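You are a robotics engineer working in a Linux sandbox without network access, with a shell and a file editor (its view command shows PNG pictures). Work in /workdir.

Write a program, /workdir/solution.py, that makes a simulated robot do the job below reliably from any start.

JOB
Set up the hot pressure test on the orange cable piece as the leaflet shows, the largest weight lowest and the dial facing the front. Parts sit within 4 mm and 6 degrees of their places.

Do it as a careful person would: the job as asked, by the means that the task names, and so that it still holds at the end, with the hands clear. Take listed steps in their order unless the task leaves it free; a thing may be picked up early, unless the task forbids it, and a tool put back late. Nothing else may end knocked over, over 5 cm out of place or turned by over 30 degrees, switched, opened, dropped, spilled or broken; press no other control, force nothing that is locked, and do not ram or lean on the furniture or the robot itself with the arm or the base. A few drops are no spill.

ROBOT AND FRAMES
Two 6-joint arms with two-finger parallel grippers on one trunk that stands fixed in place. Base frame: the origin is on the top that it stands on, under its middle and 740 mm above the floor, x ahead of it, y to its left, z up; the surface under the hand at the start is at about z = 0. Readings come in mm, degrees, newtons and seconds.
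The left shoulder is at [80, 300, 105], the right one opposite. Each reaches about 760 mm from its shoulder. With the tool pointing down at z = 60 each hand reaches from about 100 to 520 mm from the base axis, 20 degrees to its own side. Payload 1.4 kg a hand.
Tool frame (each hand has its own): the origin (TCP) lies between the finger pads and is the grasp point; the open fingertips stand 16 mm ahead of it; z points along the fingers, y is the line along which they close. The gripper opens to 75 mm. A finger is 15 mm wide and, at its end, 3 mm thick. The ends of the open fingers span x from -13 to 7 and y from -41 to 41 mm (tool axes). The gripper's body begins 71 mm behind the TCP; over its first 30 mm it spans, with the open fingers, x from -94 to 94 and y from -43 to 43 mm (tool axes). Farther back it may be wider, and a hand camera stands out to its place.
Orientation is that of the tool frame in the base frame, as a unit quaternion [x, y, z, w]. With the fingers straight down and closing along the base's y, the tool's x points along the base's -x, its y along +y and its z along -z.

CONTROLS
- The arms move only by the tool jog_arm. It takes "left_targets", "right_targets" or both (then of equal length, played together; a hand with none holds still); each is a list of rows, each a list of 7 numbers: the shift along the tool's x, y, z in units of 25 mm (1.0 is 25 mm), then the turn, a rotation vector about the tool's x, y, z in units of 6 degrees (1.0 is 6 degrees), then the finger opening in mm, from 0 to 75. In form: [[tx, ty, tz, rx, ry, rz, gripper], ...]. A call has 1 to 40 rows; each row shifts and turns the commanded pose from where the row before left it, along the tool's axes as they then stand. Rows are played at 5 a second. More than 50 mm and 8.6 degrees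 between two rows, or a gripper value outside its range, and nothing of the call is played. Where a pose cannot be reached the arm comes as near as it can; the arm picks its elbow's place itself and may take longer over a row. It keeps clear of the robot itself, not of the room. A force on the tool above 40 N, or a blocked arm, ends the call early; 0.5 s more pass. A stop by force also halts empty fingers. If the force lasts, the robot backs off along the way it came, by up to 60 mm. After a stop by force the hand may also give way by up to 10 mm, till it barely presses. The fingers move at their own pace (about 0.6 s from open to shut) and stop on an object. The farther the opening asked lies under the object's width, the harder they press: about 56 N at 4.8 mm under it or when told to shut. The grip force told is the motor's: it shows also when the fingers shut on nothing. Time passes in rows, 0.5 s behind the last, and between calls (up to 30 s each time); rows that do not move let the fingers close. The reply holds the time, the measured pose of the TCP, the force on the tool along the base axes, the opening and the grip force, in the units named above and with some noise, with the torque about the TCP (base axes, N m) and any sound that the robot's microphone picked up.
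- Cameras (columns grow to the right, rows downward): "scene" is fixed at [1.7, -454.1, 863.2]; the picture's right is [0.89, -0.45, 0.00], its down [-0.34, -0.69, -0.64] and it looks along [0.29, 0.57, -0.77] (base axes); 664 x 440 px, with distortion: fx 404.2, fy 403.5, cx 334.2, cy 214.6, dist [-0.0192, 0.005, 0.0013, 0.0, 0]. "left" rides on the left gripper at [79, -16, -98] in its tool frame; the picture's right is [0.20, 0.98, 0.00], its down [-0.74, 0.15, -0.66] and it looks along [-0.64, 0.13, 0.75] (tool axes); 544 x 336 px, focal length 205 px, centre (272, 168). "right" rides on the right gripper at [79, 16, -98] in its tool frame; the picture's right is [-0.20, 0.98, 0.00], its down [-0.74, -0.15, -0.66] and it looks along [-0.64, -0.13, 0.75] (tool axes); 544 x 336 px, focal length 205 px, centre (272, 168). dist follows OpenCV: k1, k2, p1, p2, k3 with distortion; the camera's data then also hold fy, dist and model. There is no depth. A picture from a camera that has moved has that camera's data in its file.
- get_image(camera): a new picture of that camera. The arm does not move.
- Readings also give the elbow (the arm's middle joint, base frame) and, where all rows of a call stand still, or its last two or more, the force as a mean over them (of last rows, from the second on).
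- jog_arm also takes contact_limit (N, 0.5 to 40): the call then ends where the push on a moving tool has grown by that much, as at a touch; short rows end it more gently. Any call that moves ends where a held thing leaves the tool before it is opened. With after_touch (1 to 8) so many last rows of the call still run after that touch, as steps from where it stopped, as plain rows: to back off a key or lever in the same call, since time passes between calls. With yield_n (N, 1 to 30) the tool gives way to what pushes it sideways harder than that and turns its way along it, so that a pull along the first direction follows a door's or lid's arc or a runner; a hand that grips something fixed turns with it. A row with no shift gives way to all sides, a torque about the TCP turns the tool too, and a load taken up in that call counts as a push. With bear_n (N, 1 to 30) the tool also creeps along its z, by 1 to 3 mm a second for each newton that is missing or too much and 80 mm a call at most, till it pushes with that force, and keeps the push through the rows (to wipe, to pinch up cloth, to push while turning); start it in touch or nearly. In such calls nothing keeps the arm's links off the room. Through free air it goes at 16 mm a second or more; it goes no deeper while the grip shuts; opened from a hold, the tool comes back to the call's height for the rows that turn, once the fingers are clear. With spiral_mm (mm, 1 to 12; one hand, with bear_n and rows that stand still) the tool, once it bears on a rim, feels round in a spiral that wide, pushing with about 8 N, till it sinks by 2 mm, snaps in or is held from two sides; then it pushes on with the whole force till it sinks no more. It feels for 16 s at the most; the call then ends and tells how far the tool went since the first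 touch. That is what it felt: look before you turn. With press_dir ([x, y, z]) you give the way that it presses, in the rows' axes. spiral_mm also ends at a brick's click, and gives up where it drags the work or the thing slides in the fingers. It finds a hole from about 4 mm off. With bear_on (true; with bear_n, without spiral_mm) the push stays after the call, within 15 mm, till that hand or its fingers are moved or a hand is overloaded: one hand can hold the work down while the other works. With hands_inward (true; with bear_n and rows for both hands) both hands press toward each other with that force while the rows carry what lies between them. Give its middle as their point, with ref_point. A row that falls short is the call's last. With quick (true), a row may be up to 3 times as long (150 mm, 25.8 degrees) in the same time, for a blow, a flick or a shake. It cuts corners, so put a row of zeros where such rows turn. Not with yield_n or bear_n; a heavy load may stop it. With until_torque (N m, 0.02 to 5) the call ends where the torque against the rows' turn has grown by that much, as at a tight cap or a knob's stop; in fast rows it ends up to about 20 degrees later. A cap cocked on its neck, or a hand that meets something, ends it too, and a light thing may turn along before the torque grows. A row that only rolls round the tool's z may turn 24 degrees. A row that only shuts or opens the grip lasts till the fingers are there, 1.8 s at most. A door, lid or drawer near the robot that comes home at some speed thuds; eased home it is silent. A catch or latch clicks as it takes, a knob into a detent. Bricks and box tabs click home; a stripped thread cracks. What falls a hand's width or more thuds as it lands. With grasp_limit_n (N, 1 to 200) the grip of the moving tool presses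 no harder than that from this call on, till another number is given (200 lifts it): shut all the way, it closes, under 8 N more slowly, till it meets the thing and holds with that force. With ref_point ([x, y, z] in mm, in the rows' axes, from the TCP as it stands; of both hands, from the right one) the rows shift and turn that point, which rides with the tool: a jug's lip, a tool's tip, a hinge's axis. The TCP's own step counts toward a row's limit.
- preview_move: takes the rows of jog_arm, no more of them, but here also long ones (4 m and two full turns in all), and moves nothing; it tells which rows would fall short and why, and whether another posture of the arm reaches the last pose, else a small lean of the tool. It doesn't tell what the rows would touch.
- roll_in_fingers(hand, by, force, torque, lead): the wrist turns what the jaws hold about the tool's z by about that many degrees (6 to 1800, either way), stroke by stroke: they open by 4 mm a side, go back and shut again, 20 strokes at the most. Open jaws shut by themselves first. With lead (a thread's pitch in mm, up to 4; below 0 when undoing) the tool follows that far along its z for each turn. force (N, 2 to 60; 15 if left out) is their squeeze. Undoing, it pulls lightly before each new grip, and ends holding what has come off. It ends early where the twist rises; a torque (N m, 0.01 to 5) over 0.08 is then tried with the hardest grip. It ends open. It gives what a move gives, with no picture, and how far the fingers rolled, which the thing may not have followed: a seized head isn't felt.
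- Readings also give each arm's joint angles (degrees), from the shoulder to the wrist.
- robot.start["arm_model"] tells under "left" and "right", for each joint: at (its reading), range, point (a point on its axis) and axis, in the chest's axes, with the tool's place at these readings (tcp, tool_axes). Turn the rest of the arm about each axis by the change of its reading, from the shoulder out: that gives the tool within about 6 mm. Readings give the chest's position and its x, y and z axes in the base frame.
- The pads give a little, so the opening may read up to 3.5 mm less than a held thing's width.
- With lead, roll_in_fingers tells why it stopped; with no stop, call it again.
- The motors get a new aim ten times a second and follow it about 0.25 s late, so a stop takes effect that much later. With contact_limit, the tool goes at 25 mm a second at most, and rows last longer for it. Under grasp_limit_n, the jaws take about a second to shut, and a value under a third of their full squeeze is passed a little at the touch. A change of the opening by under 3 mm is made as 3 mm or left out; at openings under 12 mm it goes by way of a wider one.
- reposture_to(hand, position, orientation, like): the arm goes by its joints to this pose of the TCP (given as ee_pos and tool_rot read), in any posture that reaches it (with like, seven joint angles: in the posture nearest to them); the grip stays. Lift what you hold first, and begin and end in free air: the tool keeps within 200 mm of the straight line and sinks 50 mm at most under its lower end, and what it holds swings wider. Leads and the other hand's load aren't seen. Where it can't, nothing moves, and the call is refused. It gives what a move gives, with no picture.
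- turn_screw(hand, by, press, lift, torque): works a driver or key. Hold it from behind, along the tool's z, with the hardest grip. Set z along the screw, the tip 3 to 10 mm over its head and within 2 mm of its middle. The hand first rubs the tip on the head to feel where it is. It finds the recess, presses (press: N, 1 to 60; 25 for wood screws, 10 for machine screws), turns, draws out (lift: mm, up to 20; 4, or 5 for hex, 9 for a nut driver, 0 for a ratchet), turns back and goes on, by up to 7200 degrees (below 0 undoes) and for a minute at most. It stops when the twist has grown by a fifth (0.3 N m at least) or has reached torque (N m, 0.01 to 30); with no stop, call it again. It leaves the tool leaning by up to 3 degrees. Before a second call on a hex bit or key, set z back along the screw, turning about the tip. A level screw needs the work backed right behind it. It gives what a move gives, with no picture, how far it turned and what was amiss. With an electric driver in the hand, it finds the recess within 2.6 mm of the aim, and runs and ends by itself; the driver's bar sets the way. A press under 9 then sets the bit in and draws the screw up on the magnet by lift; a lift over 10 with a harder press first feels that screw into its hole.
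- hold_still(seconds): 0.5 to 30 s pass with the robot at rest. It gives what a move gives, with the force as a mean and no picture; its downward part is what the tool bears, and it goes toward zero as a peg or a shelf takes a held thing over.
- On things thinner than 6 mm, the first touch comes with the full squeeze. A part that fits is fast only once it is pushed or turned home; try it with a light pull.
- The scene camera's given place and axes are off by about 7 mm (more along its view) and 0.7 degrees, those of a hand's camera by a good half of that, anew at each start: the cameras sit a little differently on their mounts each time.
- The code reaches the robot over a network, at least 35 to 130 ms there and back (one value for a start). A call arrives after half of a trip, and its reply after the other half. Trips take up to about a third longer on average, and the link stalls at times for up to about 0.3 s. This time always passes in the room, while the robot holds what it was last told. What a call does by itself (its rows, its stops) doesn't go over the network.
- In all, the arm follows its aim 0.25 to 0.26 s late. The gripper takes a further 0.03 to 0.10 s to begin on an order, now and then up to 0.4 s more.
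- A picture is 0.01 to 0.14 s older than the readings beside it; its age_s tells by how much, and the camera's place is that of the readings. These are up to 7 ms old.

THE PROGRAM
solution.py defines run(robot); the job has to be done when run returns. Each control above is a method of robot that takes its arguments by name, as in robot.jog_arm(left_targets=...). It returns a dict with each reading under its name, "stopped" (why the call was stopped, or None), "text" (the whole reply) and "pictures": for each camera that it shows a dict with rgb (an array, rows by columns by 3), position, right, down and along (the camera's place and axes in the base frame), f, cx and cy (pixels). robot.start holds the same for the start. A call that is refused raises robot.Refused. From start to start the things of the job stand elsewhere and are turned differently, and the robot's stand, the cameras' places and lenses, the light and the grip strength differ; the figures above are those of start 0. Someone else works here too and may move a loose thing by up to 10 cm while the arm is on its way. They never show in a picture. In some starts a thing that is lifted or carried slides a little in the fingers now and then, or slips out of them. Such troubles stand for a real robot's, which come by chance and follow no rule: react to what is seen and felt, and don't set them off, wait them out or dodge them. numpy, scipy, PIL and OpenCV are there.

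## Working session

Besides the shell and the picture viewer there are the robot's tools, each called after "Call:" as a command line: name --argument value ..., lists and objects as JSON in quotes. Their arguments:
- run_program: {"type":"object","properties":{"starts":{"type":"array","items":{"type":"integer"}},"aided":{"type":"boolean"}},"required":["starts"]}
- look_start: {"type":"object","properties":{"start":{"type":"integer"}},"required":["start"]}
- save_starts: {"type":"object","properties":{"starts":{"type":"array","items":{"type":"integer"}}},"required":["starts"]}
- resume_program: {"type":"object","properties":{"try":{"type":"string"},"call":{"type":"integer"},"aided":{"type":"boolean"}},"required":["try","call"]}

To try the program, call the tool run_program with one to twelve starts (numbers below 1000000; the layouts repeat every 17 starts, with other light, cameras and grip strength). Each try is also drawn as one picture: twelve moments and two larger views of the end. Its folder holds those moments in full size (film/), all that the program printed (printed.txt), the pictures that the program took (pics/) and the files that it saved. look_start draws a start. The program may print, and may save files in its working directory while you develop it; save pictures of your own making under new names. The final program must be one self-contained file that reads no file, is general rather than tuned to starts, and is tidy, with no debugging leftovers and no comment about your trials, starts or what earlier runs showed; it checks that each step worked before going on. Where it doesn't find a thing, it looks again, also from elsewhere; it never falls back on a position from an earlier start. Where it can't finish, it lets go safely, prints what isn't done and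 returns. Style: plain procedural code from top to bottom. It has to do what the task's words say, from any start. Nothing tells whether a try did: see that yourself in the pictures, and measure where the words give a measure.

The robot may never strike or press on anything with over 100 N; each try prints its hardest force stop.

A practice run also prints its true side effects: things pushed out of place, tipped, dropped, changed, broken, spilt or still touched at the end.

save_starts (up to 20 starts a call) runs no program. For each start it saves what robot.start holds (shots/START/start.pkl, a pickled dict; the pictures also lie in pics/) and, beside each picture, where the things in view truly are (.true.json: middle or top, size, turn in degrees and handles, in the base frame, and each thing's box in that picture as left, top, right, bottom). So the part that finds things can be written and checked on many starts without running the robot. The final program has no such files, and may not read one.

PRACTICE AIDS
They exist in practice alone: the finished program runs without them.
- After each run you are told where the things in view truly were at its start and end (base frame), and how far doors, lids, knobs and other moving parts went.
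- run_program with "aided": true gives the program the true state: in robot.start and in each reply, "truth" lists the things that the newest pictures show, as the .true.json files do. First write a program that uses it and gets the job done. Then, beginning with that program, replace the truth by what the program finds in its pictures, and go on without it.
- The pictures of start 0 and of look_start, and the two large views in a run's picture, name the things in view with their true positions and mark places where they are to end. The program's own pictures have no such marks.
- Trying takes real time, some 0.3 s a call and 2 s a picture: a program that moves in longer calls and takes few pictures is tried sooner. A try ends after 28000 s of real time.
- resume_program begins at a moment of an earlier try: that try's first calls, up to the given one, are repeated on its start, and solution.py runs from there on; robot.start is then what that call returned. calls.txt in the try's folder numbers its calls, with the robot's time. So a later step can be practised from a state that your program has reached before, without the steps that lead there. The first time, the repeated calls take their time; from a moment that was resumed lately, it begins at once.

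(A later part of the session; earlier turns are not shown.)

View /workdir/v/a.png

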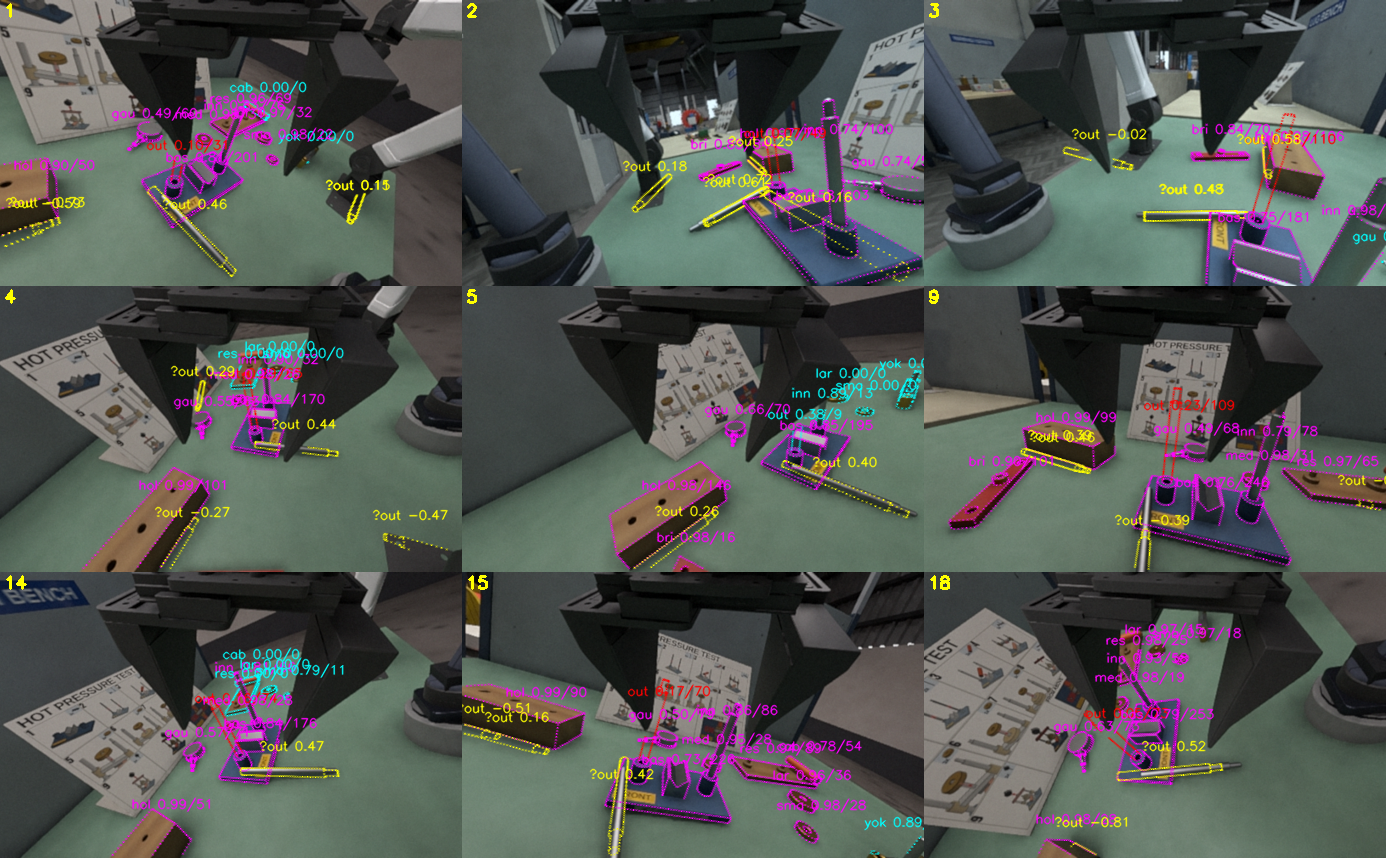

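```bash
cd /workdir; ls; cat build.sh; wc -l src/*.py; ls runs | tail -30
```

```text
__pycache__
a.py
b.py
build.sh
bundle.py
c0.pkl
c1.pkl
calls.py
cmd.py
cmds.py
crop.py
dev.py
dims.py
drops.py
e.py
e1.py
e2.py
ed.py
eng.py
er.py
fing.pkl
fing.py
fl.py
fr.py
hv.py
lib0.py
lib1.py
models.py
mont.py
notes.py
off.py
pics
pv.py
pv2.py
pv3.py
q.py
reg.py
reg.sh
regs.py
resume.py
rp.py
runs
see.py
shots
sim.py
slips.py
solution.py
src
src_015
src_016
src_017
src_019
src_020
src_021
src_022
start0
sv.py
t1.py
t10.py
t11.py
t12.py
t13.py
t14.py
t15.py
t16.py
t17.py
t18.py
t19.py
t2.py
t20.py
t21.py
t22.py
t23.py
t24.py
t25.py
t3.py
t4.py
t5.py
t6.py
t7.py
t8.py
t9.py
t9.sh
tr.sh
tt.sh
v
v1.py
wrap.py
x1.py
cd /workdir; cat src/?_*.py wrap.py $1 > solution.py; python -m py_compile solution.py
   384 src/a_geom.py
   726 src/b_see.py
   325 src/c_move.py
   643 src/d_job.py
  2078 total
020_start58
020_start59
020_start60
020_start61
020_start62
021_start68
021_start69
021_start70
021_start71
021_start72
021_start73
021_start74
021_start75
021_start76
021_start77
021_start78
021_start79
022_start80
022_start81
022_start82
022_start83
022_start84
022_start85
022_start86
022_start87
022_start88
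022_start89
022_start90
022_start91
023_start88
```

```bash
cd /workdir; bash build.sh; cat src/a_geom.py
```

```text
"""Set up the hot pressure test rig: rods, cable, yoke, three weights, bridge and dial gauge.

The wrist cameras fit the outlines of the parts. One Kalman filter holds the places of all things
together with the errors of both arms and cameras. Units are mm and degrees; poses are 4 x 4 matrices,
and most functions also take stacks of them.
"""
from functools import cache

import cv2
import numpy as np
from scipy.ndimage import distance_transform_edt
from scipy.spatial import ConvexHull
from scipy.spatial.transform import Rotation


# ---------------------------------------------------------------- poses

def unit(v):
    return v / (np.linalg.norm(v, axis=-1, keepdims=True) + 1e-12)


def frame(position, rotation=np.eye(3)):
    position = np.asarray(position, float)
    pose = np.zeros(np.broadcast_shapes(position.shape[:-1], rotation.shape[:-2]) + (4, 4))
    pose[..., :3, :3], pose[..., :3, 3], pose[..., 3, 3] = rotation, position, 1
    return pose


def shift(x=0, y=0, z=0):
    return frame(np.stack(np.broadcast_arrays(x, y, z), -1))


def turn(axis, degrees):
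    angle = np.radians(degrees)
    i, j = {'x': (1, 2), 'y': (2, 0), 'z': (0, 1)}[axis]
    pose = np.tile(np.eye(4), np.shape(angle) + (1, 1))
    pose[..., i, i] = pose[..., j, j] = np.cos(angle)
    pose[..., j, i], pose[..., i, j] = np.sin(angle), -np.sin(angle)
    return pose


def inverse(pose):
    back = np.swapaxes(pose[..., :3, :3], -1, -2)
    return frame(-(back @ pose[..., :3, 3:])[..., 0], back)


def carry(pose, points):
    return np.asarray(points) @ np.swapaxes(pose[..., :3, :3], -1, -2) + pose[..., None, :3, 3]


def moved(pose, step):
    """The pose shifted by step[:3] and turned by step[3:] about its own origin, in its parent's axes."""
    step = np.asarray(step, float)
    spin = Rotation.from_rotvec(np.radians(step[..., 3:]).reshape(-1, 3)).as_matrix()
    return frame(pose[..., :3, 3] + step[..., :3], spin.reshape(step.shape[:-1] + (3, 3)) @ pose[..., :3, :3])


def step_between(start, end):
    spin = end[..., :3, :3] @ np.swapaxes(start[..., :3, :3], -1, -2)
    angles = np.degrees(Rotation.from_matrix(spin.reshape(-1, 3, 3)).as_rotvec())
    return np.concatenate([end[..., :3, 3] - start[..., :3, 3], angles.reshape(spin.shape[:-1])], -1)


def nudge(step):
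    return moved(np.eye(4), step)


def straight(start, end, pace=12, spin=4):
    """Poses on the straight way from start (left out) to end."""
    step = step_between(start, end)
    count = int(max(np.linalg.norm(step[:3]) / pace, np.linalg.norm(step[3:]) / spin)) + 1
    return moved(start, np.outer(np.arange(1, count + 1) / count, step))


# ---------------------------------------------------------------- shapes

TABLE, BLUE, RED, ORANGE, BRASS, WOOD, STEEL, PALE, DARK, MIRROR, ROBOT = range(11)
BOX_EDGES = [(0, 1), (2, 3), (4, 5), (6, 7), (0, 2), (1, 3), (4, 6), (5, 7), (0, 4), (1, 5), (2, 6), (3, 7)]


def hull(corners, colour, edges=()):
    corners = np.array(corners, float)
    return dict(planes=np.unique(ConvexHull(corners).equations.round(6), axis=0), corners=corners, colour=colour,
                lines=[corners[list(edge)] for edge in edges])


def box(xs, ys, zs, colour):
    return hull([[x, y, z] for x in xs for y in ys for z in zs], colour, BOX_EDGES)


def cylinder(start, end, radius, colour, bore=0, rims=(0, 1)):
    start, end = np.array(start, float), np.array(end, float)
    w = unit(end - start)
    u = unit(np.cross(w, [0.36, 0.48, 0.8]))
    axes = np.array([u, np.cross(w, u), w])
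    angles = np.arange(12) * np.pi / 6
    ring = radius * np.c_[np.cos(angles), np.sin(angles)] @ axes[:2]
    return dict(start=start, length=np.linalg.norm(end - start), axes=axes, radius=radius, bore=bore, rims=rims,
                colour=colour, corners=np.vstack([start + ring, end + ring]))


def post(x, low, high, radius, colour, bore=0, rims=(0, 1)):
    return cylinder([x, 0, low], [x, 0, high], radius, colour, bore, rims)


def vee_half(side):
    section = ((0, 12), (16, 12), (16, 43), (13, 43), (0, 30))
    edges = [(2, 3), (4, 5), (6, 7), (2, 4), (3, 5), (6, 8), (7, 9)]
    return hull([[side * x, y, z] for x, z in section for y in (-28, 28)], STEEL, edges)


ROD = [post(0, 0, 137, 6, STEEL), post(0, 137, 153, 4, STEEL, rims=(1,))]
SHAPES = {
    'base': [box((-85, 85), (-50, 50), (3, 12), BLUE), vee_half(-1), vee_half(1),
             post(-55, 12, 41.3, 12.8, BLUE, 6.6), post(55, 12, 41.3, 12.8, BLUE, 6.6)],
    'holder': [box((-90, 90), (-35, 35), (0, 48), WOOD)],
    'rest': [box((-115, 115), (-40, 40), (0, 12), WOOD)],
    'bridge': [box((-70, 70), (-12, 12), (0, 12), RED), post(0, 12, 22, 8.5, BRASS, 5),
               post(-55, 11.9, 12.1, 5.2, MIRROR, rims=(1,)), post(55, 11.9, 12.1, 5.2, MIRROR, rims=(1,))],
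    'cable': [cylinder([-50, 0, 0], [50, 0, 0], 11, ORANGE), cylinder([-50.1, 0, 0], [50.1, 0, 0], 9.5, STEEL)],
    'yoke': [post(-55, 4.3, 33.7, 10.9, BRASS, 7), post(55, 4.3, 33.7, 10.9, BRASS, 7),
             box((-45.6, 45.6), (-11.4, 11.4), (12, 24), STEEL), post(0, 24, 74.3, 4.9, STEEL),
             box((-14, 14), (-0.5, 0.5), (0, 12), DARK)],
    'large weight': [post(0, 0, 12, 26, BRASS, 5.8)],
    'medium weight': [post(0, 0, 9.5, 21, BRASS, 5.8)],
    'small weight': [post(0, 0, 8, 16, BRASS, 5.8)],
    'gauge': [cylinder([0, -10, 21], [0, -5, 21], 26.5, DARK), cylinder([0, -10.1, 21], [0, -9, 21], 24, PALE),
              cylinder([0, -5, 21], [0, 9.9, 21], 25.4, MIRROR, rims=()),
              cylinder([0, 9.8, 21], [0, 10, 21], 25.5, PALE, rims=(1,)),
              post(0, -14, -4, 7, STEEL), post(0, -37, -14, 4, STEEL), post(0, -54, -37, 1.75, STEEL),
              post(0, 46, 54, 3.5, STEEL)],
    'outer rod': ROD,
    'inner rod': ROD,
}
NAMES = list(SHAPES)
FIXTURES = ('base', 'holder', 'rest')
RODS = ('outer rod', 'inner rod')
WEIGHTS = ('large weight', 'medium weight', 'small weight')

# One finger in sections along the tool's z: z, far x, near x and thickness.
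FINGER = np.array([[16.5, -7, 6.5, 2.5], [-10.7, -20, 6.5, 7.2], [-47, -56, 6.5, 22.5], [-66, -94, 6.5, 26]])
HAND_BODY = [box((-90, 10), (-62, 62), (-96, -62), ROBOT), post(-44, -190, -96, 32, ROBOT)]
FRAMEWORK = [post(-20, 0, 900, 30, ROBOT), post(-20, 0, 100, 46, ROBOT), box((-75, 35), (-55, 55), (0, 6), ROBOT)] + [
    cylinder([60, y, 0], [60, y, top], radius, ROBOT) for y in (-300, 300) for radius, top in ((56, 45), (42, 150))]


def hand_shape(gap):
    return HAND_BODY + [
        hull([[x, side * (gap / 2 + y), z] for z, far, near, thick in FINGER[k:k + 2]
              for x in (far, near) for y in (0, thick)], ROBOT) for side in (-1, 1) for k in range(3)]


def distance(solid, points):
    """Roughly how far the points lie outside the solid; below 0 inside."""
    if 'planes' in solid:
        return (points @ solid['planes'][:, :3].T + solid['planes'][:, 3]).max(-1)
    local = (points - solid['start']) @ solid['axes'].T
    return np.maximum(np.hypot(local[..., 0], local[..., 1]) - solid['radius'],
                      np.abs(local[..., 2] - solid['length'] / 2) - solid['length'] / 2)


def entry(solid, eye, rays, grow):
    """The t at which eye + t * ray enters the solid, or infinity."""
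    with np.errstate(all='ignore'):
        if 'planes' in solid:
            planes = solid['planes']
            slope = rays @ planes[:, :3].T
            t = (grow - planes[:, :3] @ eye - planes[:, 3]) / slope
            near, far = np.where(slope < 0, t, -np.inf).max(1), np.where(slope >= 0, t, np.inf).min(1)
        else:
            e, d = solid['axes'] @ (eye - solid['start']), rays @ solid['axes'].T
            a, b = d[:, 0] ** 2 + d[:, 1] ** 2, d[:, :2] @ e[:2]
            root = np.sqrt(b * b - a * (e[:2] @ e[:2] - (solid['radius'] + grow) ** 2))
            foot, top = (-grow - e[2]) / d[:, 2], (solid['length'] + grow - e[2]) / d[:, 2]
            near = np.maximum((-b - root) / a, np.minimum(foot, top))
            far = np.minimum((root - b) / a, np.maximum(foot, top))
        return np.where((near < far) & (near > 0), near, np.inf)


def outline(shape, eye, spacing):
    """Points on the edges, rims and flanks of a shape as seen from eye, their directions and their solids."""
    points, directions, ends = [], [], []
    for solid in shape:
        lines = list(solid.get('lines', ()))
        if solid.get('rims'):
            u, v, w = solid['axes']
            for radius in filter(None, (solid['radius'], solid['bore'])):
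                angles = np.linspace(0, 2 * np.pi, max(int(6.3 * radius / spacing), 10), endpoint=False)[:, None]
                for rim in solid['rims']:
                    points.append(solid['start'] + rim * solid['length'] * w
                                  + radius * (np.cos(angles) * u + np.sin(angles) * v))
                    directions.append(np.cos(angles) * v - np.sin(angles) * u)
            x, y, _ = solid['axes'] @ (eye - solid['start'])
            for side in (-1, 1):
                angle = np.arctan2(y, x) + side * np.arccos(min(solid['radius'] / (np.hypot(x, y) + 1e-9), 1))
                foot = solid['start'] + solid['radius'] * (np.cos(angle) * u + np.sin(angle) * v)
                lines.append((foot, foot + solid['length'] * w))
        for a, b in lines:
            count = int(np.linalg.norm(b - a) / spacing + 0.5)
            points.append(a + np.outer((np.arange(count) + 0.5) / max(count, 1), b - a))
            directions.append(np.tile(unit(b - a), (count, 1)))
        ends.append(sum(map(len, points)))
    return np.vstack(points), np.vstack(directions), np.searchsorted(ends, np.arange(ends[-1]), 'right')


def corners(shape):
    return np.vstack([solid['corners'] for solid in shape])


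# ---------------------------------------------------------------- the arms

SIDE = {'left': 1, 'right': -1}
LOWEST = np.array([-148, -88, 2, -88, -88, -118.])
HIGHEST = np.array([148, 118, 175, 88, 88, 118.])
FLANGE = turn('y', 90) @ shift(44, 0, 166.3)
DOWN = turn('y', 180)


def arm_foot(hand):
    return shift(60, 300 * SIDE[hand])


def links(q):
    """Frames of shoulder, elbow, wrist, hand and tool over the arm's foot, for joint angles q."""
    shoulder = turn('z', q[..., 0]) @ shift(20, 0, 105) @ turn('y', q[..., 1])
    elbow = shoulder @ shift(z=264) @ turn('y', q[..., 2] - 90)
    wrist = elbow @ shift(245, 0, 60) @ turn('y', q[..., 3])
    hand = wrist @ shift(74) @ turn('z', q[..., 4])
    return shoulder, elbow, wrist, hand, hand @ turn('x', q[..., 5]) @ FLANGE


def wrist_motor(frames):
    """The middle of the motor that stands out sideways from the wrist."""
    return frames[3][..., :3, :] @ [0, 0, 60, 1]


def joint_angles(tool):
    """Joint angles for a tool pose over the arm's foot; NaN where it is out of reach."""
    hand = tool @ inverse(FLANGE)
    x, y, z = np.moveaxis(hand[..., :3, 3], -1, 0)
    swing = np.degrees(np.arctan2(y, x))
    local = turn('z', -swing) @ hand
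    yaw = np.degrees(np.arcsin(np.clip(local[..., 1, 0], -1, 1)))
    pitch = np.arctan2(-local[..., 2, 0], local[..., 0, 0])
    roll = np.degrees(np.arctan2(-local[..., 1, 2], local[..., 1, 1]))
    out, up = np.hypot(x, y) - 20 - 74 * np.cos(pitch), z - 105 + 74 * np.sin(pitch)
    upper, lower = 264, np.hypot(245, 60)
    with np.errstate(invalid='ignore'):
        bend = np.arccos((out ** 2 + up ** 2 - upper ** 2 - lower ** 2) / (2 * upper * lower))
    lift = np.degrees(np.arctan2(out, up) - np.arctan2(lower * np.sin(bend), upper + lower * np.cos(bend)))
    elbow = np.degrees(bend + np.arctan2(60, 245))
    return np.stack([swing, lift, elbow, np.degrees(pitch) + 90 - lift - elbow, yaw, roll], -1)


def joint_room(q):
    return np.nan_to_num(np.minimum(q - LOWEST, HIGHEST - q).min(-1), nan=-99)


def gravity_torques(q):
    frames = links(q)
    at = [f[..., :3, 3] for f in frames]
    masses = [(1.3, (at[0] + at[1]) / 2), (1.0, (at[1] + at[2]) / 2), (0.45, (at[2] + at[3]) / 2),
              (1.1, 0.72 * at[3] + 0.28 * at[4])]
    torques = np.zeros(np.shape(q))
    for k, axis in enumerate((1, 1, 1, 2)):
        moment = sum(mass * (centre - at[k]) for mass, centre in masses[k:]) * 9.81e-3
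        torques[..., k + 1] = moment[..., 0] * frames[k][..., 1, axis] - moment[..., 1] * frames[k][..., 0, axis]
    return torques


# ---------------------------------------------------------------- the filter

# Each arm's errors: foot, joint zeros, sag per N m, what wanders with the posture, and the camera's seat.
FOOT, ZERO, SAG, WANDER, SEAT = (slice(k, k + 6) for k in range(0, 30, 6))
ARM_SPREAD = np.array([7, 7, 4, .7, .7, .7] + [1.5] * 6 + [0, .15, .25, .5, .5, 0]
                      + [.7, .7, .7, .17, .17, .17] + [3, 3, 5, .3, .3, .3])
SLOT = {'left': slice(0, 30), 'right': slice(30, 60)}
SLOT.update({name: slice(60 + 6 * k, 66 + 6 * k) for k, name in enumerate(NAMES)})
MEAN = np.zeros(60 + 6 * len(NAMES))
COVARIANCE = np.diag(np.r_[ARM_SPREAD, ARM_SPREAD, np.zeros(6 * len(NAMES))] ** 2)
ARMS = {}
THINGS = {}


def true_tool(hand, q, state=MEAN):
    errors = state[..., SLOT[hand]]
    bent = q + errors[..., ZERO] + errors[..., SAG] * gravity_torques(q)
    return arm_foot(hand) @ nudge(errors[..., FOOT]) @ links(bent)[-1] @ nudge(errors[..., WANDER])


def angles_for(hand, tool):
    """The joint readings at which the tool truly has this pose."""
    errors = MEAN[SLOT[hand]]
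    q = joint_angles(inverse(arm_foot(hand) @ nudge(errors[FOOT])) @ tool @ inverse(nudge(errors[WANDER])))
    q = q - errors[ZERO]
    return q - errors[SAG] * gravity_torques(q - errors[SAG] * gravity_torques(q))


def pose_of(name, state=MEAN):
    """Where a hand or a thing is. Each thing is kept relative to what bears it."""
    if name is None:
        return np.eye(4)
    if name in ARMS:
        return true_tool(name, ARMS[name]['q'], state)
    thing = THINGS[name]
    return pose_of(thing['on'], state) @ moved(thing['pose'], state[..., SLOT[name]])


def camera_seat(hand, state=MEAN):
    return ARMS[hand]['seat'] @ nudge(state[..., SLOT[hand]][..., SEAT])


def camera_of(hand, state=MEAN):
    return pose_of(hand, state) @ camera_seat(hand, state)


def put(name, on, pose, spread):
    """Start anew with a thing at this pose on its bearer, with this uncertainty."""
    THINGS.setdefault(name, {}).update(on=on, pose=pose, lost=False, sightings=0, misses=0)
    MEAN[SLOT[name]] = COVARIANCE[SLOT[name]] = COVARIANCE[:, SLOT[name]] = 0
    loosen(name, spread)


def loosen(name, spread):
    COVARIANCE[SLOT[name], SLOT[name]] += np.diag(np.square(spread, dtype=float))


def linearised(pose_function):
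    """A pose as the filter expects it, and how it changes with each entry of the state."""
    poses = pose_function(MEAN + np.vstack([np.zeros(len(MEAN)), 0.01 * np.eye(len(MEAN))]))
    return poses[0], step_between(poses[0], poses[1:]).T / 0.01


def absorb(slopes, information, pull, floor):
    """Kalman update by a measured pose, trusted no further than the spread floor."""
    cap = np.linalg.inv(np.eye(6) + information @ floor)
    information, pull = cap @ information, cap @ pull
    cross = COVARIANCE @ slopes.T
    gain = cross @ np.linalg.inv(np.eye(6) + information @ slopes @ cross)
    MEAN[:] += gain @ pull
    COVARIANCE[:] -= gain @ information @ cross.T
    COVARIANCE[:] = (COVARIANCE + COVARIANCE.T) / 2


def note_tool(hand, tool):
    """Note an arm's reading. What was learnt in one posture fades with the way gone since."""
    arm = ARMS[hand]
    q = joint_angles(inverse(arm_foot(hand)) @ tool)
    keep = np.exp(-np.linalg.norm(q - arm.get('q', q)) / 90)
    index = np.arange(len(MEAN))[SLOT[hand]][WANDER]
    MEAN[index] *= keep
    COVARIANCE[index] *= keep
    COVARIANCE[:, index] *= keep
    COVARIANCE[index, index] += (1 - keep ** 2) * ARM_SPREAD[WANDER] ** 2
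    arm.update(q=q, reading=tool)


def take_readings(reply):
    for hand, arm in ARMS.items():
        note_tool(hand, frame(reply[hand + '_ee_pos'], Rotation.from_quat(reply[hand + '_tool_rot']).as_matrix()))
        arm.update(gap=reply[hand + '_finger_gap'], force=np.array(reply[hand + '_wrist_force']))


def camera_reading(picture):
    axes = np.array([picture['right'], picture['down'], picture['along']]).T
    return frame(picture['position'], Rotation.from_matrix(axes).as_matrix())


def set_up(start):
    ARMS.update(left={}, right={})
    take_readings(start)
    for hand, arm in ARMS.items():
        picture = start['pictures'][hand]
        arm.update(seat=inverse(arm['reading']) @ camera_reading(picture), command=arm['reading'],
                   opening=75, lens=(picture['f'], picture['cx'] - 0.5, picture['cy'] - 0.5))


def arm_shape(hand):
    """The links of an arm as it stands, in the base frame."""
    frames = [arm_foot(hand) @ f for f in links(ARMS[hand]['q'])]
    shoulder, elbow, wrist, root, _ = (f[:3, 3] for f in frames)
    parts = [(shoulder, elbow, 50), (elbow, wrist, 50), (wrist, root, 42), (root, wrist_motor(frames), 34),
             (root, camera_of(hand)[:3, 3], 25)]
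    return [cylinder(a - 25 * unit(b - a), b + 28 * unit(b - a), radius, ROBOT) for a, b, radius in parts]
```

```bash
cd /workdir; sed -n 1,380p src/b_see.py
```

```text
# ---------------------------------------------------------------- pictures

def ramp(values, zero, one):
    return np.clip((values - zero) / (one - zero), 0, 1)


def project(hand, points):
    focal, cx, cy = ARMS[hand]['lens']
    return points[..., :2] / np.maximum(points[..., 2:], 1) * focal + [cx, cy]


def rays_through(hand, pixels):
    focal, cx, cy = ARMS[hand]['lens']
    return np.concatenate([(pixels - [cx, cy]) / focal, np.ones(pixels.shape[:-1] + (1,))], -1)


def on_level(hand, pixels, height):
    """Where the rays through these pixels meet a level plane, and how far they go to it."""
    camera = camera_of(hand)
    rays = unit(rays_through(hand, pixels)) @ camera[:3, :3].T
    way = (height - camera[2, 3]) / np.minimum(rays[..., 2], -1e-3)
    return camera[:3, 3] + way[..., None] * rays, np.abs(way)


def develop(hand, rgb):
    """A picture with maps of how well each pixel suits each colour, white-balanced on the green top."""
    soft = cv2.GaussianBlur(rgb.astype(np.float32), (0, 0), 0.6) + 1
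    pixels = np.dstack(np.meshgrid(np.arange(0, rgb.shape[1], 4), np.arange(0, rgb.shape[0], 4)))
    sample = soft[::4, ::4]
    green = (sample[..., 1] > np.maximum(1.04 * sample[..., 2], sample[..., 0])) & (sample[..., 1] > 55)
    green &= (on_level(hand, pixels, 0)[1] < 600) & (sample[..., 2] > 0.6 * sample[..., 1])
    if green.sum() > 200:
        ARMS[hand]['top colour'] = np.median(sample[green], 0)
    balanced = soft * np.float32([115, 145, 120] / ARMS[hand].get('top colour', np.array([115, 145, 120])))
    hue, saturation, value = cv2.split(cv2.cvtColor(balanced, cv2.COLOR_RGB2HSV))
    hue = (hue + 30) % 360 - 30
    vivid = ramp(saturation, 0.22, 0.36) * ramp(saturation * value, 7, 16)

    def band(a, b, c, d):
        return vivid * np.minimum(ramp(hue, a, b), ramp(hue, d, c))

    maps = np.zeros((ROBOT + 1,) + hue.shape, np.float32)
    tint = np.log(balanced / np.float32([115, 145, 120]))
    off = np.hypot(tint[..., 0] - tint[..., 1], tint[..., 2] - tint[..., 1])
    maps[TABLE] = ramp(off, 0.2, 0.09) * ramp(value, 70, 100)
    maps[BLUE] = band(175, 195, 235, 250)
    maps[RED] = band(-25, -15, 7, 12)
    maps[ORANGE] = band(4, 9, 21, 26)
    maps[WOOD] = np.maximum(band(19, 24, 37, 43), band(19, 24, 50, 65) * ramp(value, 130, 100))
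    maps[BRASS] = band(30, 36, 66, 85)
    maps[STEEL] = np.clip(1 - maps[TABLE] - np.maximum(maps[BLUE], band(-25, -15, 66, 85)), 0, 1)
    maps[PALE] = maps[STEEL] * ramp(value, 75, 110)
    maps[DARK] = ramp(value, 90, 55)
    return dict(hand=hand, soft=soft * np.float32(145 / np.median(soft[..., 1].max(1))), maps=maps)


def in_picture(picture, pixels, border=3):
    height, width = picture['soft'].shape[:2]
    return ((pixels > border) & (pixels < [width - 1 - border, height - 1 - border])).all(-1)


def suits(picture, colour, pixels):
    _, height, width = picture['maps'].shape
    at = np.rint(pixels).astype(int)
    return picture['maps'][colour, at[..., 1].clip(0, height - 1), at[..., 0].clip(0, width - 1)]


def scenery(hand, names):
    """What the camera has before it: shape, pose in the camera, and the margin that it hides."""
    back = inverse(camera_of(hand))
    other = 'left' if hand == 'right' else 'right'
    scene = [(hand_shape(ARMS[h]['gap']), back @ pose_of(h), margin) for h, margin in ((hand, 1.5), (other, 10))]
    return scene + [(FRAMEWORK + arm_shape(other), back, 8)] + [
        (SHAPES[name], back @ pose_of(name), -0.3) for name in names]


def cast(scene, rays):
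    """How far along each ray the first solid lies, and its colour."""
    nearest, colours = np.full(len(rays), np.inf), np.full(len(rays), TABLE)
    slopes = rays[:, :2] / rays[:, 2:]
    for shape, pose, grow in scene:
        eye, local = inverse(pose)[:3, 3], rays @ pose[:3, :3]
        for solid in shape:
            ends = carry(pose, solid['corners'])
            span = ends[:, :2] / np.maximum(ends[:, 2:], 1)
            if (ends[:, 2].max() < 0 or (span.min(0) > slopes.max(0) + 0.05).any()
                    or (span.max(0) < slopes.min(0) - 0.05).any()):
                continue
            t = entry(solid, eye, local, grow)
            colours[t < nearest] = solid['colour']
            nearest = np.minimum(nearest, t)
    return nearest, colours


def silhouette(picture, shape, pose):
    """Mask of the pixels that a shape takes up at this pose in the camera, with a small margin."""
    mask = np.zeros(picture['soft'].shape[:2], np.uint8)
    for ends in (carry(pose, solid['corners']) for solid in shape):
        if ends[:, 2].min() > 5:
            cv2.fillConvexPoly(mask, cv2.convexHull(np.rint(project(picture['hand'], ends)).astype(np.int32)), 1)
    return widened(mask, 2)


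def widened(mask, pixels):
    return cv2.dilate(np.uint8(mask), np.ones((2 * pixels + 1, 2 * pixels + 1))) > 0


def covered(picture, names):
    """Mask of the pixels that the robot and these things take up."""
    hand = picture['hand']
    height, width = picture['soft'].shape[:2]
    if 'robot' not in picture:
        pixels = np.dstack(np.meshgrid(np.arange(1.5, width, 4), np.arange(1.5, height, 4)))
        hit = np.isfinite(cast(scenery(hand, []), rays_through(hand, pixels.reshape(-1, 2)))[0])
        picture['robot'] = widened(cv2.resize(np.uint8(hit.reshape(pixels.shape[:2])), (width, height)), 2)
    return np.any([picture['robot']] + [silhouette(picture, shape, pose) for shape, pose, _ in scenery(hand, names)[3:]], 0)


def backdrop(picture, taken):
    """Mask of the stretches without green that are too wide to be a part, such as the leaflet and the wall."""
    hand, (height, width) = picture['hand'], taken.shape
    scale = on_level(hand, np.dstack(np.meshgrid(np.arange(width), np.arange(height))), 0)[1] / ARMS[hand]['lens'][0]
    green = cv2.morphologyEx(np.uint8(picture['maps'][TABLE] > 0.5), cv2.MORPH_OPEN, np.ones((3, 3))) > 0
    core = (distance_transform_edt(~green) * scale > 48) & ~taken
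    return distance_transform_edt(~core) * scale < 52


def contour(picture, shape, pose, scene):
    """The visible outline: points, normals in the picture, the colours due on both sides, the solids,
    and the pixels that each point stands for."""
    hand = picture['hand']
    spacing = max(np.linalg.norm(carry(pose, corners(shape)).mean(0)), 100) / ARMS[hand]['lens'][0] * 2.5
    points, directions, solids = outline(shape, inverse(pose)[:3, 3], spacing)
    seen = carry(pose, points)
    pixels = project(hand, seen)
    along = project(hand, seen + 0.1 * directions @ pose[:3, :3].T) - pixels
    normals = unit(along)[:, ::-1] * [1, -1]
    keep = np.flatnonzero((seen[:, 2] > 25) & in_picture(picture, pixels) & (np.hypot(*along.T) * seen[:, 2] > 4))
    sides = np.zeros((2, 0), int)
    if len(keep):
        rays = np.vstack([rays_through(hand, pixels[keep] + side * normals[keep]) * seen[keep, 2:]
                          for side in (0, -1.5, 1.5)])
        nearest, colours = (a.reshape(3, -1) for a in cast(scene + [(shape, pose, -0.3)], rays))
        clear = (nearest[0] > 1) & ((nearest[1:] > 1) | (colours[1:] != ROBOT)).all(0)
        keep, sides = keep[clear], colours[1:, clear]
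    return points[keep], normals[keep], sides, solids[keep], np.hypot(*along[keep].T) * spacing / 0.1


def find_edges(picture, pixels, normals, sides, reach):
    """Look along each normal for the edge: its offset in pixels and how convincing it is."""
    pitch = max(0.5, reach / 10)
    offsets = np.arange(-round(reach / pitch) - 5, round(reach / pitch) + 6) * pitch
    line = pixels[:, None] + offsets[:, None] * normals[:, None]
    profile = 0
    for aside in (-0.8, 0, 0.8):
        at = np.float32(line + aside * normals[:, None, ::-1] * [1, -1])
        profile = profile + cv2.remap(picture['soft'], at[..., 0], at[..., 1], cv2.INTER_CUBIC,
                                      borderMode=cv2.BORDER_REPLICATE) / 3
    change = profile[:, 2:] - profile[:, :-2]
    grey = change.mean(2, keepdims=True)
    strength = np.sqrt(np.sum((change - 0.65 * grey) ** 2, 2))
    before, here, after = strength[:, 3:-5], strength[:, 4:-4], strength[:, 5:-3]
    lean = suits(picture, sides[0][:, None], line) - suits(picture, sides[1][:, None], line)
    count = here.shape[1]
    split = sum(lean[:, 5 - k:5 - k + count] - lean[:, 5 + k:5 + k + count] for k in (2, 3, 4)) / 3
    plain = (sides[0] == sides[1])[:, None]
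    benefit = np.where((sides == STEEL).any(0), 0.55, 0.25)[:, None]
    merit = here / (here + 4) * np.where(plain, 0.5 * (reach < 5), np.clip(benefit + split, 0.05, 1))
    merit = merit * (here >= before) * (here >= after) * in_picture(picture, line[:, 5:-5], 1)
    best = np.arange(len(pixels)), (merit * np.exp(-(offsets[5:-5] / reach) ** 2)).argmax(1)
    fine = (before - after)[best] / np.minimum((before - 2 * here + after)[best], -1e-6)
    return offsets[5:-5][best[1]] + pitch / 2 * fine.clip(-1, 1), merit[best]


def pixel_slopes(hand, seen, normals, origin):
    """How far points move along their normals for each entry of a step about origin."""
    push = np.c_[normals, -np.sum(normals * seen[:, :2], 1) / seen[:, 2]] * ARMS[hand]['lens'][0] / seen[:, 2:]
    return np.c_[push, np.radians(np.cross(seen - origin, push))]


def fit(picture, shape, start, prior, scene, widest=20):
    """Fit a shape's pose in the camera to the picture's edges, from start with covariance prior."""
    hand, pose, reach = picture['hand'], start, None
    firmness = np.linalg.inv(prior + 1e-6 * np.eye(6))
    for attempt in range(12):
        if attempt % 3 == 0:
            points, normals, sides, solids, lengths = contour(picture, shape, pose, scene)
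        if len(points) < 12:
            return dict(count=0, score=0, evidence=0, pose=pose)
        seen = carry(pose, points)
        slopes = pixel_slopes(hand, seen, normals, pose[:3, 3])
        if reach is None:
            reach = np.clip(3 * np.sqrt(np.sum(slopes @ prior * slopes, 1).max()), 3, widest)
        offsets, merit = find_edges(picture, project(hand, seen), normals, sides, max(reach, 2))
        noise, step, gone = max(reach / 4, 0.4), np.zeros(6), step_between(start, pose)
        for _ in range(3):
            weights = merit ** 2 / (noise ** 2 + (offsets - slopes @ step) ** 2) / 2
            information, pull = slopes.T * weights @ slopes, slopes.T * weights @ offsets
            step = np.linalg.solve(information + firmness, pull - firmness @ gone)
        pose = moved(pose, step)
        if reach < 1.3:
            break
        reach *= 0.85 if np.abs(slopes @ step).max() > reach / 2 else 0.6
    telling = (sides[0] != sides[1]) & (sides != MIRROR).all(0)
    match = ramp(merit * ramp(np.abs(offsets - slopes @ step), 1.5, 0.6), 0.15, 0.45)[telling]
    shares = np.bincount(solids[telling])[solids[telling]] ** -0.5
    return dict(pose=pose, information=information, pull=pull + information @ gone, count=len(match),
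                score=match @ shares / (shares.sum() + 0.1), evidence=(match - 0.45) @ lengths[telling] / 2.2,
                misfit=gone @ firmness @ gone)


def calibrate_seat(picture):
    """Learn where the camera sits from the outlines of the open fingers."""
    hand = picture['hand']
    strokes = [([6.4, 2.6, 17], [6.5, 7.4, -10.7], 6), ([6.5, 7.4, -10.7], [6.6, 22.5, -47.5], 14),
               ([-46, 0, -46], [-7.5, 0, 14], 14), ([6, -0.1, 16], [6.4, 2.6, 17], 1)]
    points, directions = [], []
    for side in (-1, 1):
        for a, b, count in strokes:
            a, b = ((np.array(p) + [0, ARMS[hand]['gap'] / 2, 0]) * [1, side, 1] for p in (a, b))
            points.append(a + np.outer((np.arange(count) + 1) / (count + 1), b - a))
            directions.append(np.tile(side * unit(b - a), (count, 1)))
    points, directions = np.vstack(points), np.vstack(directions)
    start, by_state = linearised(lambda state: inverse(camera_seat(hand, state)))
    prior, pose, grey = by_state @ COVARIANCE @ by_state.T, start, picture['soft'].mean(2)
    firmness = np.linalg.inv(prior)
    for reach in (16, 12, 8, 5, 3, 2, 2):
        seen = carry(pose, points)
        pixels = project(hand, seen)
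        normals = unit(project(hand, seen + 0.1 * directions @ pose[:3, :3].T) - pixels)[:, ::-1] * [-1, 1]
        slopes = pixel_slopes(hand, seen, normals, pose[:3, 3])
        reach = min(reach, 2 + 3 * np.sqrt(np.sum(slopes @ prior * slopes, 1).max()))
        along = np.arange(-reach - 1, reach + 1.1, 0.5)
        at = np.float32(pixels[:, None] + along[:, None] * normals[:, None])
        profile = cv2.remap(grey, at[..., 0], at[..., 1], cv2.INTER_CUBIC)
        rise = profile[:, 2:] - profile[:, :-2]
        before, here, after = rise[:, :-2], rise[:, 1:-1], rise[:, 2:]
        merit = np.maximum(here, 0) * (here >= before) * (here >= after) / (profile[:, :-4] + 20)
        best = np.arange(len(points)), merit.argmax(1)
        fine = (before - after)[best] / np.minimum((before - 2 * here + after)[best], -1e-6)
        offsets, step, gone = along[2:-2][best[1]] + fine.clip(-1, 1) / 4, np.zeros(6), step_between(start, pose)
        for _ in range(4):
            weights = ramp(merit[best], 0.05, 0.3) / ((reach / 5) ** 2 + (offsets - slopes @ step) ** 2) / 2
            information, pull = slopes.T * weights @ slopes, slopes.T * weights @ offsets
            step = np.linalg.solve(information + firmness, pull - firmness @ gone)
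        pose = moved(pose, step)
    if np.mean(np.abs(offsets - slopes @ step) < 0.6) > 0.6:
        absorb(by_state, information, pull + information @ gone, np.diag([.15, .15, .4, .1, .1, .1]) ** 2)


# ---------------------------------------------------------------- finding things

# How each thing may lie on the top, the colour to look for, and a point of it that has this colour.
UPRIGHT = np.eye(4)
LIES = {
    'base': [UPRIGHT], 'holder': [UPRIGHT], 'rest': [UPRIGHT],
    'bridge': [UPRIGHT, shift(z=12) @ turn('x', 90)],
    'cable': [shift(z=31), shift(z=11)],
    'yoke': [UPRIGHT, turn('x', 23), shift(z=11.4) @ turn('x', 90)],
    'gauge': [shift(z=10) @ turn('x', -90), shift(z=10) @ turn('x', 90)],
}
LIES.update({name: [UPRIGHT] for name in WEIGHTS})
LIES.update({name: [shift(z=6) @ turn('x', 90)] for name in RODS})
MARKS = {BLUE: ['base'], WOOD: ['holder', 'rest'], RED: ['bridge'], ORANGE: ['cable'],
         BRASS: ['yoke', *WEIGHTS], STEEL: ['gauge', *RODS]}
HOLES = dict(zip(RODS, (-60, -10)))
LABEL = np.array([[x, y, 12] for x in (-72, -62, -52, -42, -32) for y in (-43, -31)], float)
GRID = np.dstack(np.meshgrid(np.arange(-500, 1000, 10), np.arange(-1100, 1100, 10), [0], indexing='ij'))
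FOOT_DISTANCE = np.hypot(GRID[..., 0] - 60, np.abs(GRID[..., 1]) - 300)
HOME = (FOOT_DISTANCE < 170) | ((np.abs(GRID[..., 0] - 170) < 320) & (np.abs(GRID[..., 1]) < 380))
WITHIN_REACH = ramp(FOOT_DISTANCE, 680, 560) * ramp(FOOT_DISTANCE, 50, 80)
ROOM = dict(looks=np.zeros(HOME.shape), green=np.zeros(HOME.shape), leads=np.zeros(HOME.shape),
            unseen=np.ones(HOME.shape), front=0, dropped=False, leniency=0)


def cells_of(points):
    cells = np.clip(np.rint((points - GRID[0, 0])[..., :2] / 10), 0, np.array(HOME.shape) - 1).astype(int)
    return cells[..., 0], cells[..., 1]


def lying_spread(name):
    if name == 'yoke':
        return [40, 40, 4, 10, 10, 30]
    if name == 'cable':
        return [40, 40, 3, 1.5, 1.5, 30]
    if name in FIXTURES:
        return [40, 40, 0.3, 0.2, 0.2, 30]
    return [40, 40, 0.6, 0.8, 0.8, 30]


def lies_of(name):
    """Each way that a thing may lie, with its spread and its handicap.

    What was dropped may also lie on other things or stand on its rim."""
    lies = [(lie, lying_spread(name), 0.04 * (k > 0)) for k, lie in enumerate(LIES[name])]
    if not ROOM['dropped'] or name in FIXTURES:
        return lies[:1 if name in ('bridge', 'cable') else None]
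    odd = [shift(z=up) @ LIES[name][-1 if name in ('yoke', 'cable') else 0] for up in ((20, 48) if name in RODS else (12,))]
    if name == 'gauge':
        odd.append(shift(z=19.6) @ turn('y', 71))
    if name in WEIGHTS:
        odd.append(shift(z=SHAPES[name][0]['radius']) @ turn('x', 90))
    return lies + [(lie, [40, 40, 6, 9, 9, 30], 0.08) for lie in odd]


def filling(shape):
    """Points spread through each sizeable solid of a shape, with their colours."""
    random = np.random.default_rng(0)
    points, colours = [], []
    for solid in shape:
        ends = solid['corners']
        inside = random.uniform(ends.min(0), ends.max(0), (200, 3))
        inside = inside[distance(solid, inside) < -0.8][:int(np.ptp(ends, axis=0).max() / 4) + 5]
        points += list(inside)
        colours += [solid['colour']] * len(inside)
    return np.array(points), np.array(colours)


FILLING = {name: filling(shape) for name, shape in SHAPES.items()}


def trust_floor(name, pose):
    """The least error of one picture's fit: larger along the view and for rough things."""
    sight, far = unit(pose[:3, 3]), np.linalg.norm(pose[:3, 3])
    floor = np.diag([(0.1 + far / 1500) ** 2] * 3 + [(0.2 + far / 1000) ** 2] * 3)
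    floor[:3, :3] += np.outer(sight, sight) * (far * far / 2500 / np.ptp(corners(SHAPES[name]), axis=0).max() * 3) ** 2
    return floor * (4 if name in ('holder', 'rest', 'cable') else 1)


def expected_view(hand, name):
    return linearised(lambda state: inverse(camera_of(hand, state)) @ pose_of(name, state))


def missing():
    return [name for name in NAMES if name not in THINGS or THINGS[name]['lost']]


def present():
    gone = missing()
    return [name for name in NAMES if name not in gone and THINGS[name]['on'] not in gone]


def borne_by(bearer):
    return [name for name in THINGS if THINGS[name]['on'] == bearer]


def stray_spread(name):
    """How far a thing may have slid or been nudged on its bearer, unseen."""
    on = THINGS[name]['on']
    if on in ARMS:
        return np.array([5, 0.5, 5, 2, 10, 2])
    return np.array([1, 1, 3, 2, 2, 2]) if on else np.minimum(lying_spread(name), [7, 7, 2, 6, 6, 8])


def displace(name, change):
    """Take a thing to lie otherwise than was thought, by this change in its own axes."""
    THINGS[name]['pose'] = moved(THINGS[name]['pose'], MEAN[SLOT[name]]) @ change
    MEAN[SLOT[name]] = 0
    loosen(name, stray_spread(name))


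def forget(name):
    """Have a thing searched for afresh. Only its spot is kept, out of sight under the top."""
    put(name, None, shift(z=-1000) @ pose_of(name), np.zeros(6))
    THINGS[name]['lost'] = True


def rod_strays(picture, name):
    """A rod's flanks fit wherever it lies along them, so slides, and most of all unlikely ones, have a handicap."""
    hand, on = picture['hand'], THINGS[name]['on']
    if on in FIXTURES:
        return [(shift(z=z), 2 * z) for z in (0, 6, 12)]
    if on in ARMS:
        return [(shift(z=z), 12 if z > 0 else 4) for z in (0, -36, -18, 18, 36)]
    options = [(shift(z=z), 3 * (z != 0)) for z in (0, -36, -18, 18, 36)]
    options += [(change @ shift(z=153) @ turn('x', 180), 8) for change, _ in options]
    view = inverse(camera_of(hand)) @ pose_of(name)
    ends = carry(view @ np.array([change for change, _ in options]), [[0, 0, -4], [0, 0, 157]])
```

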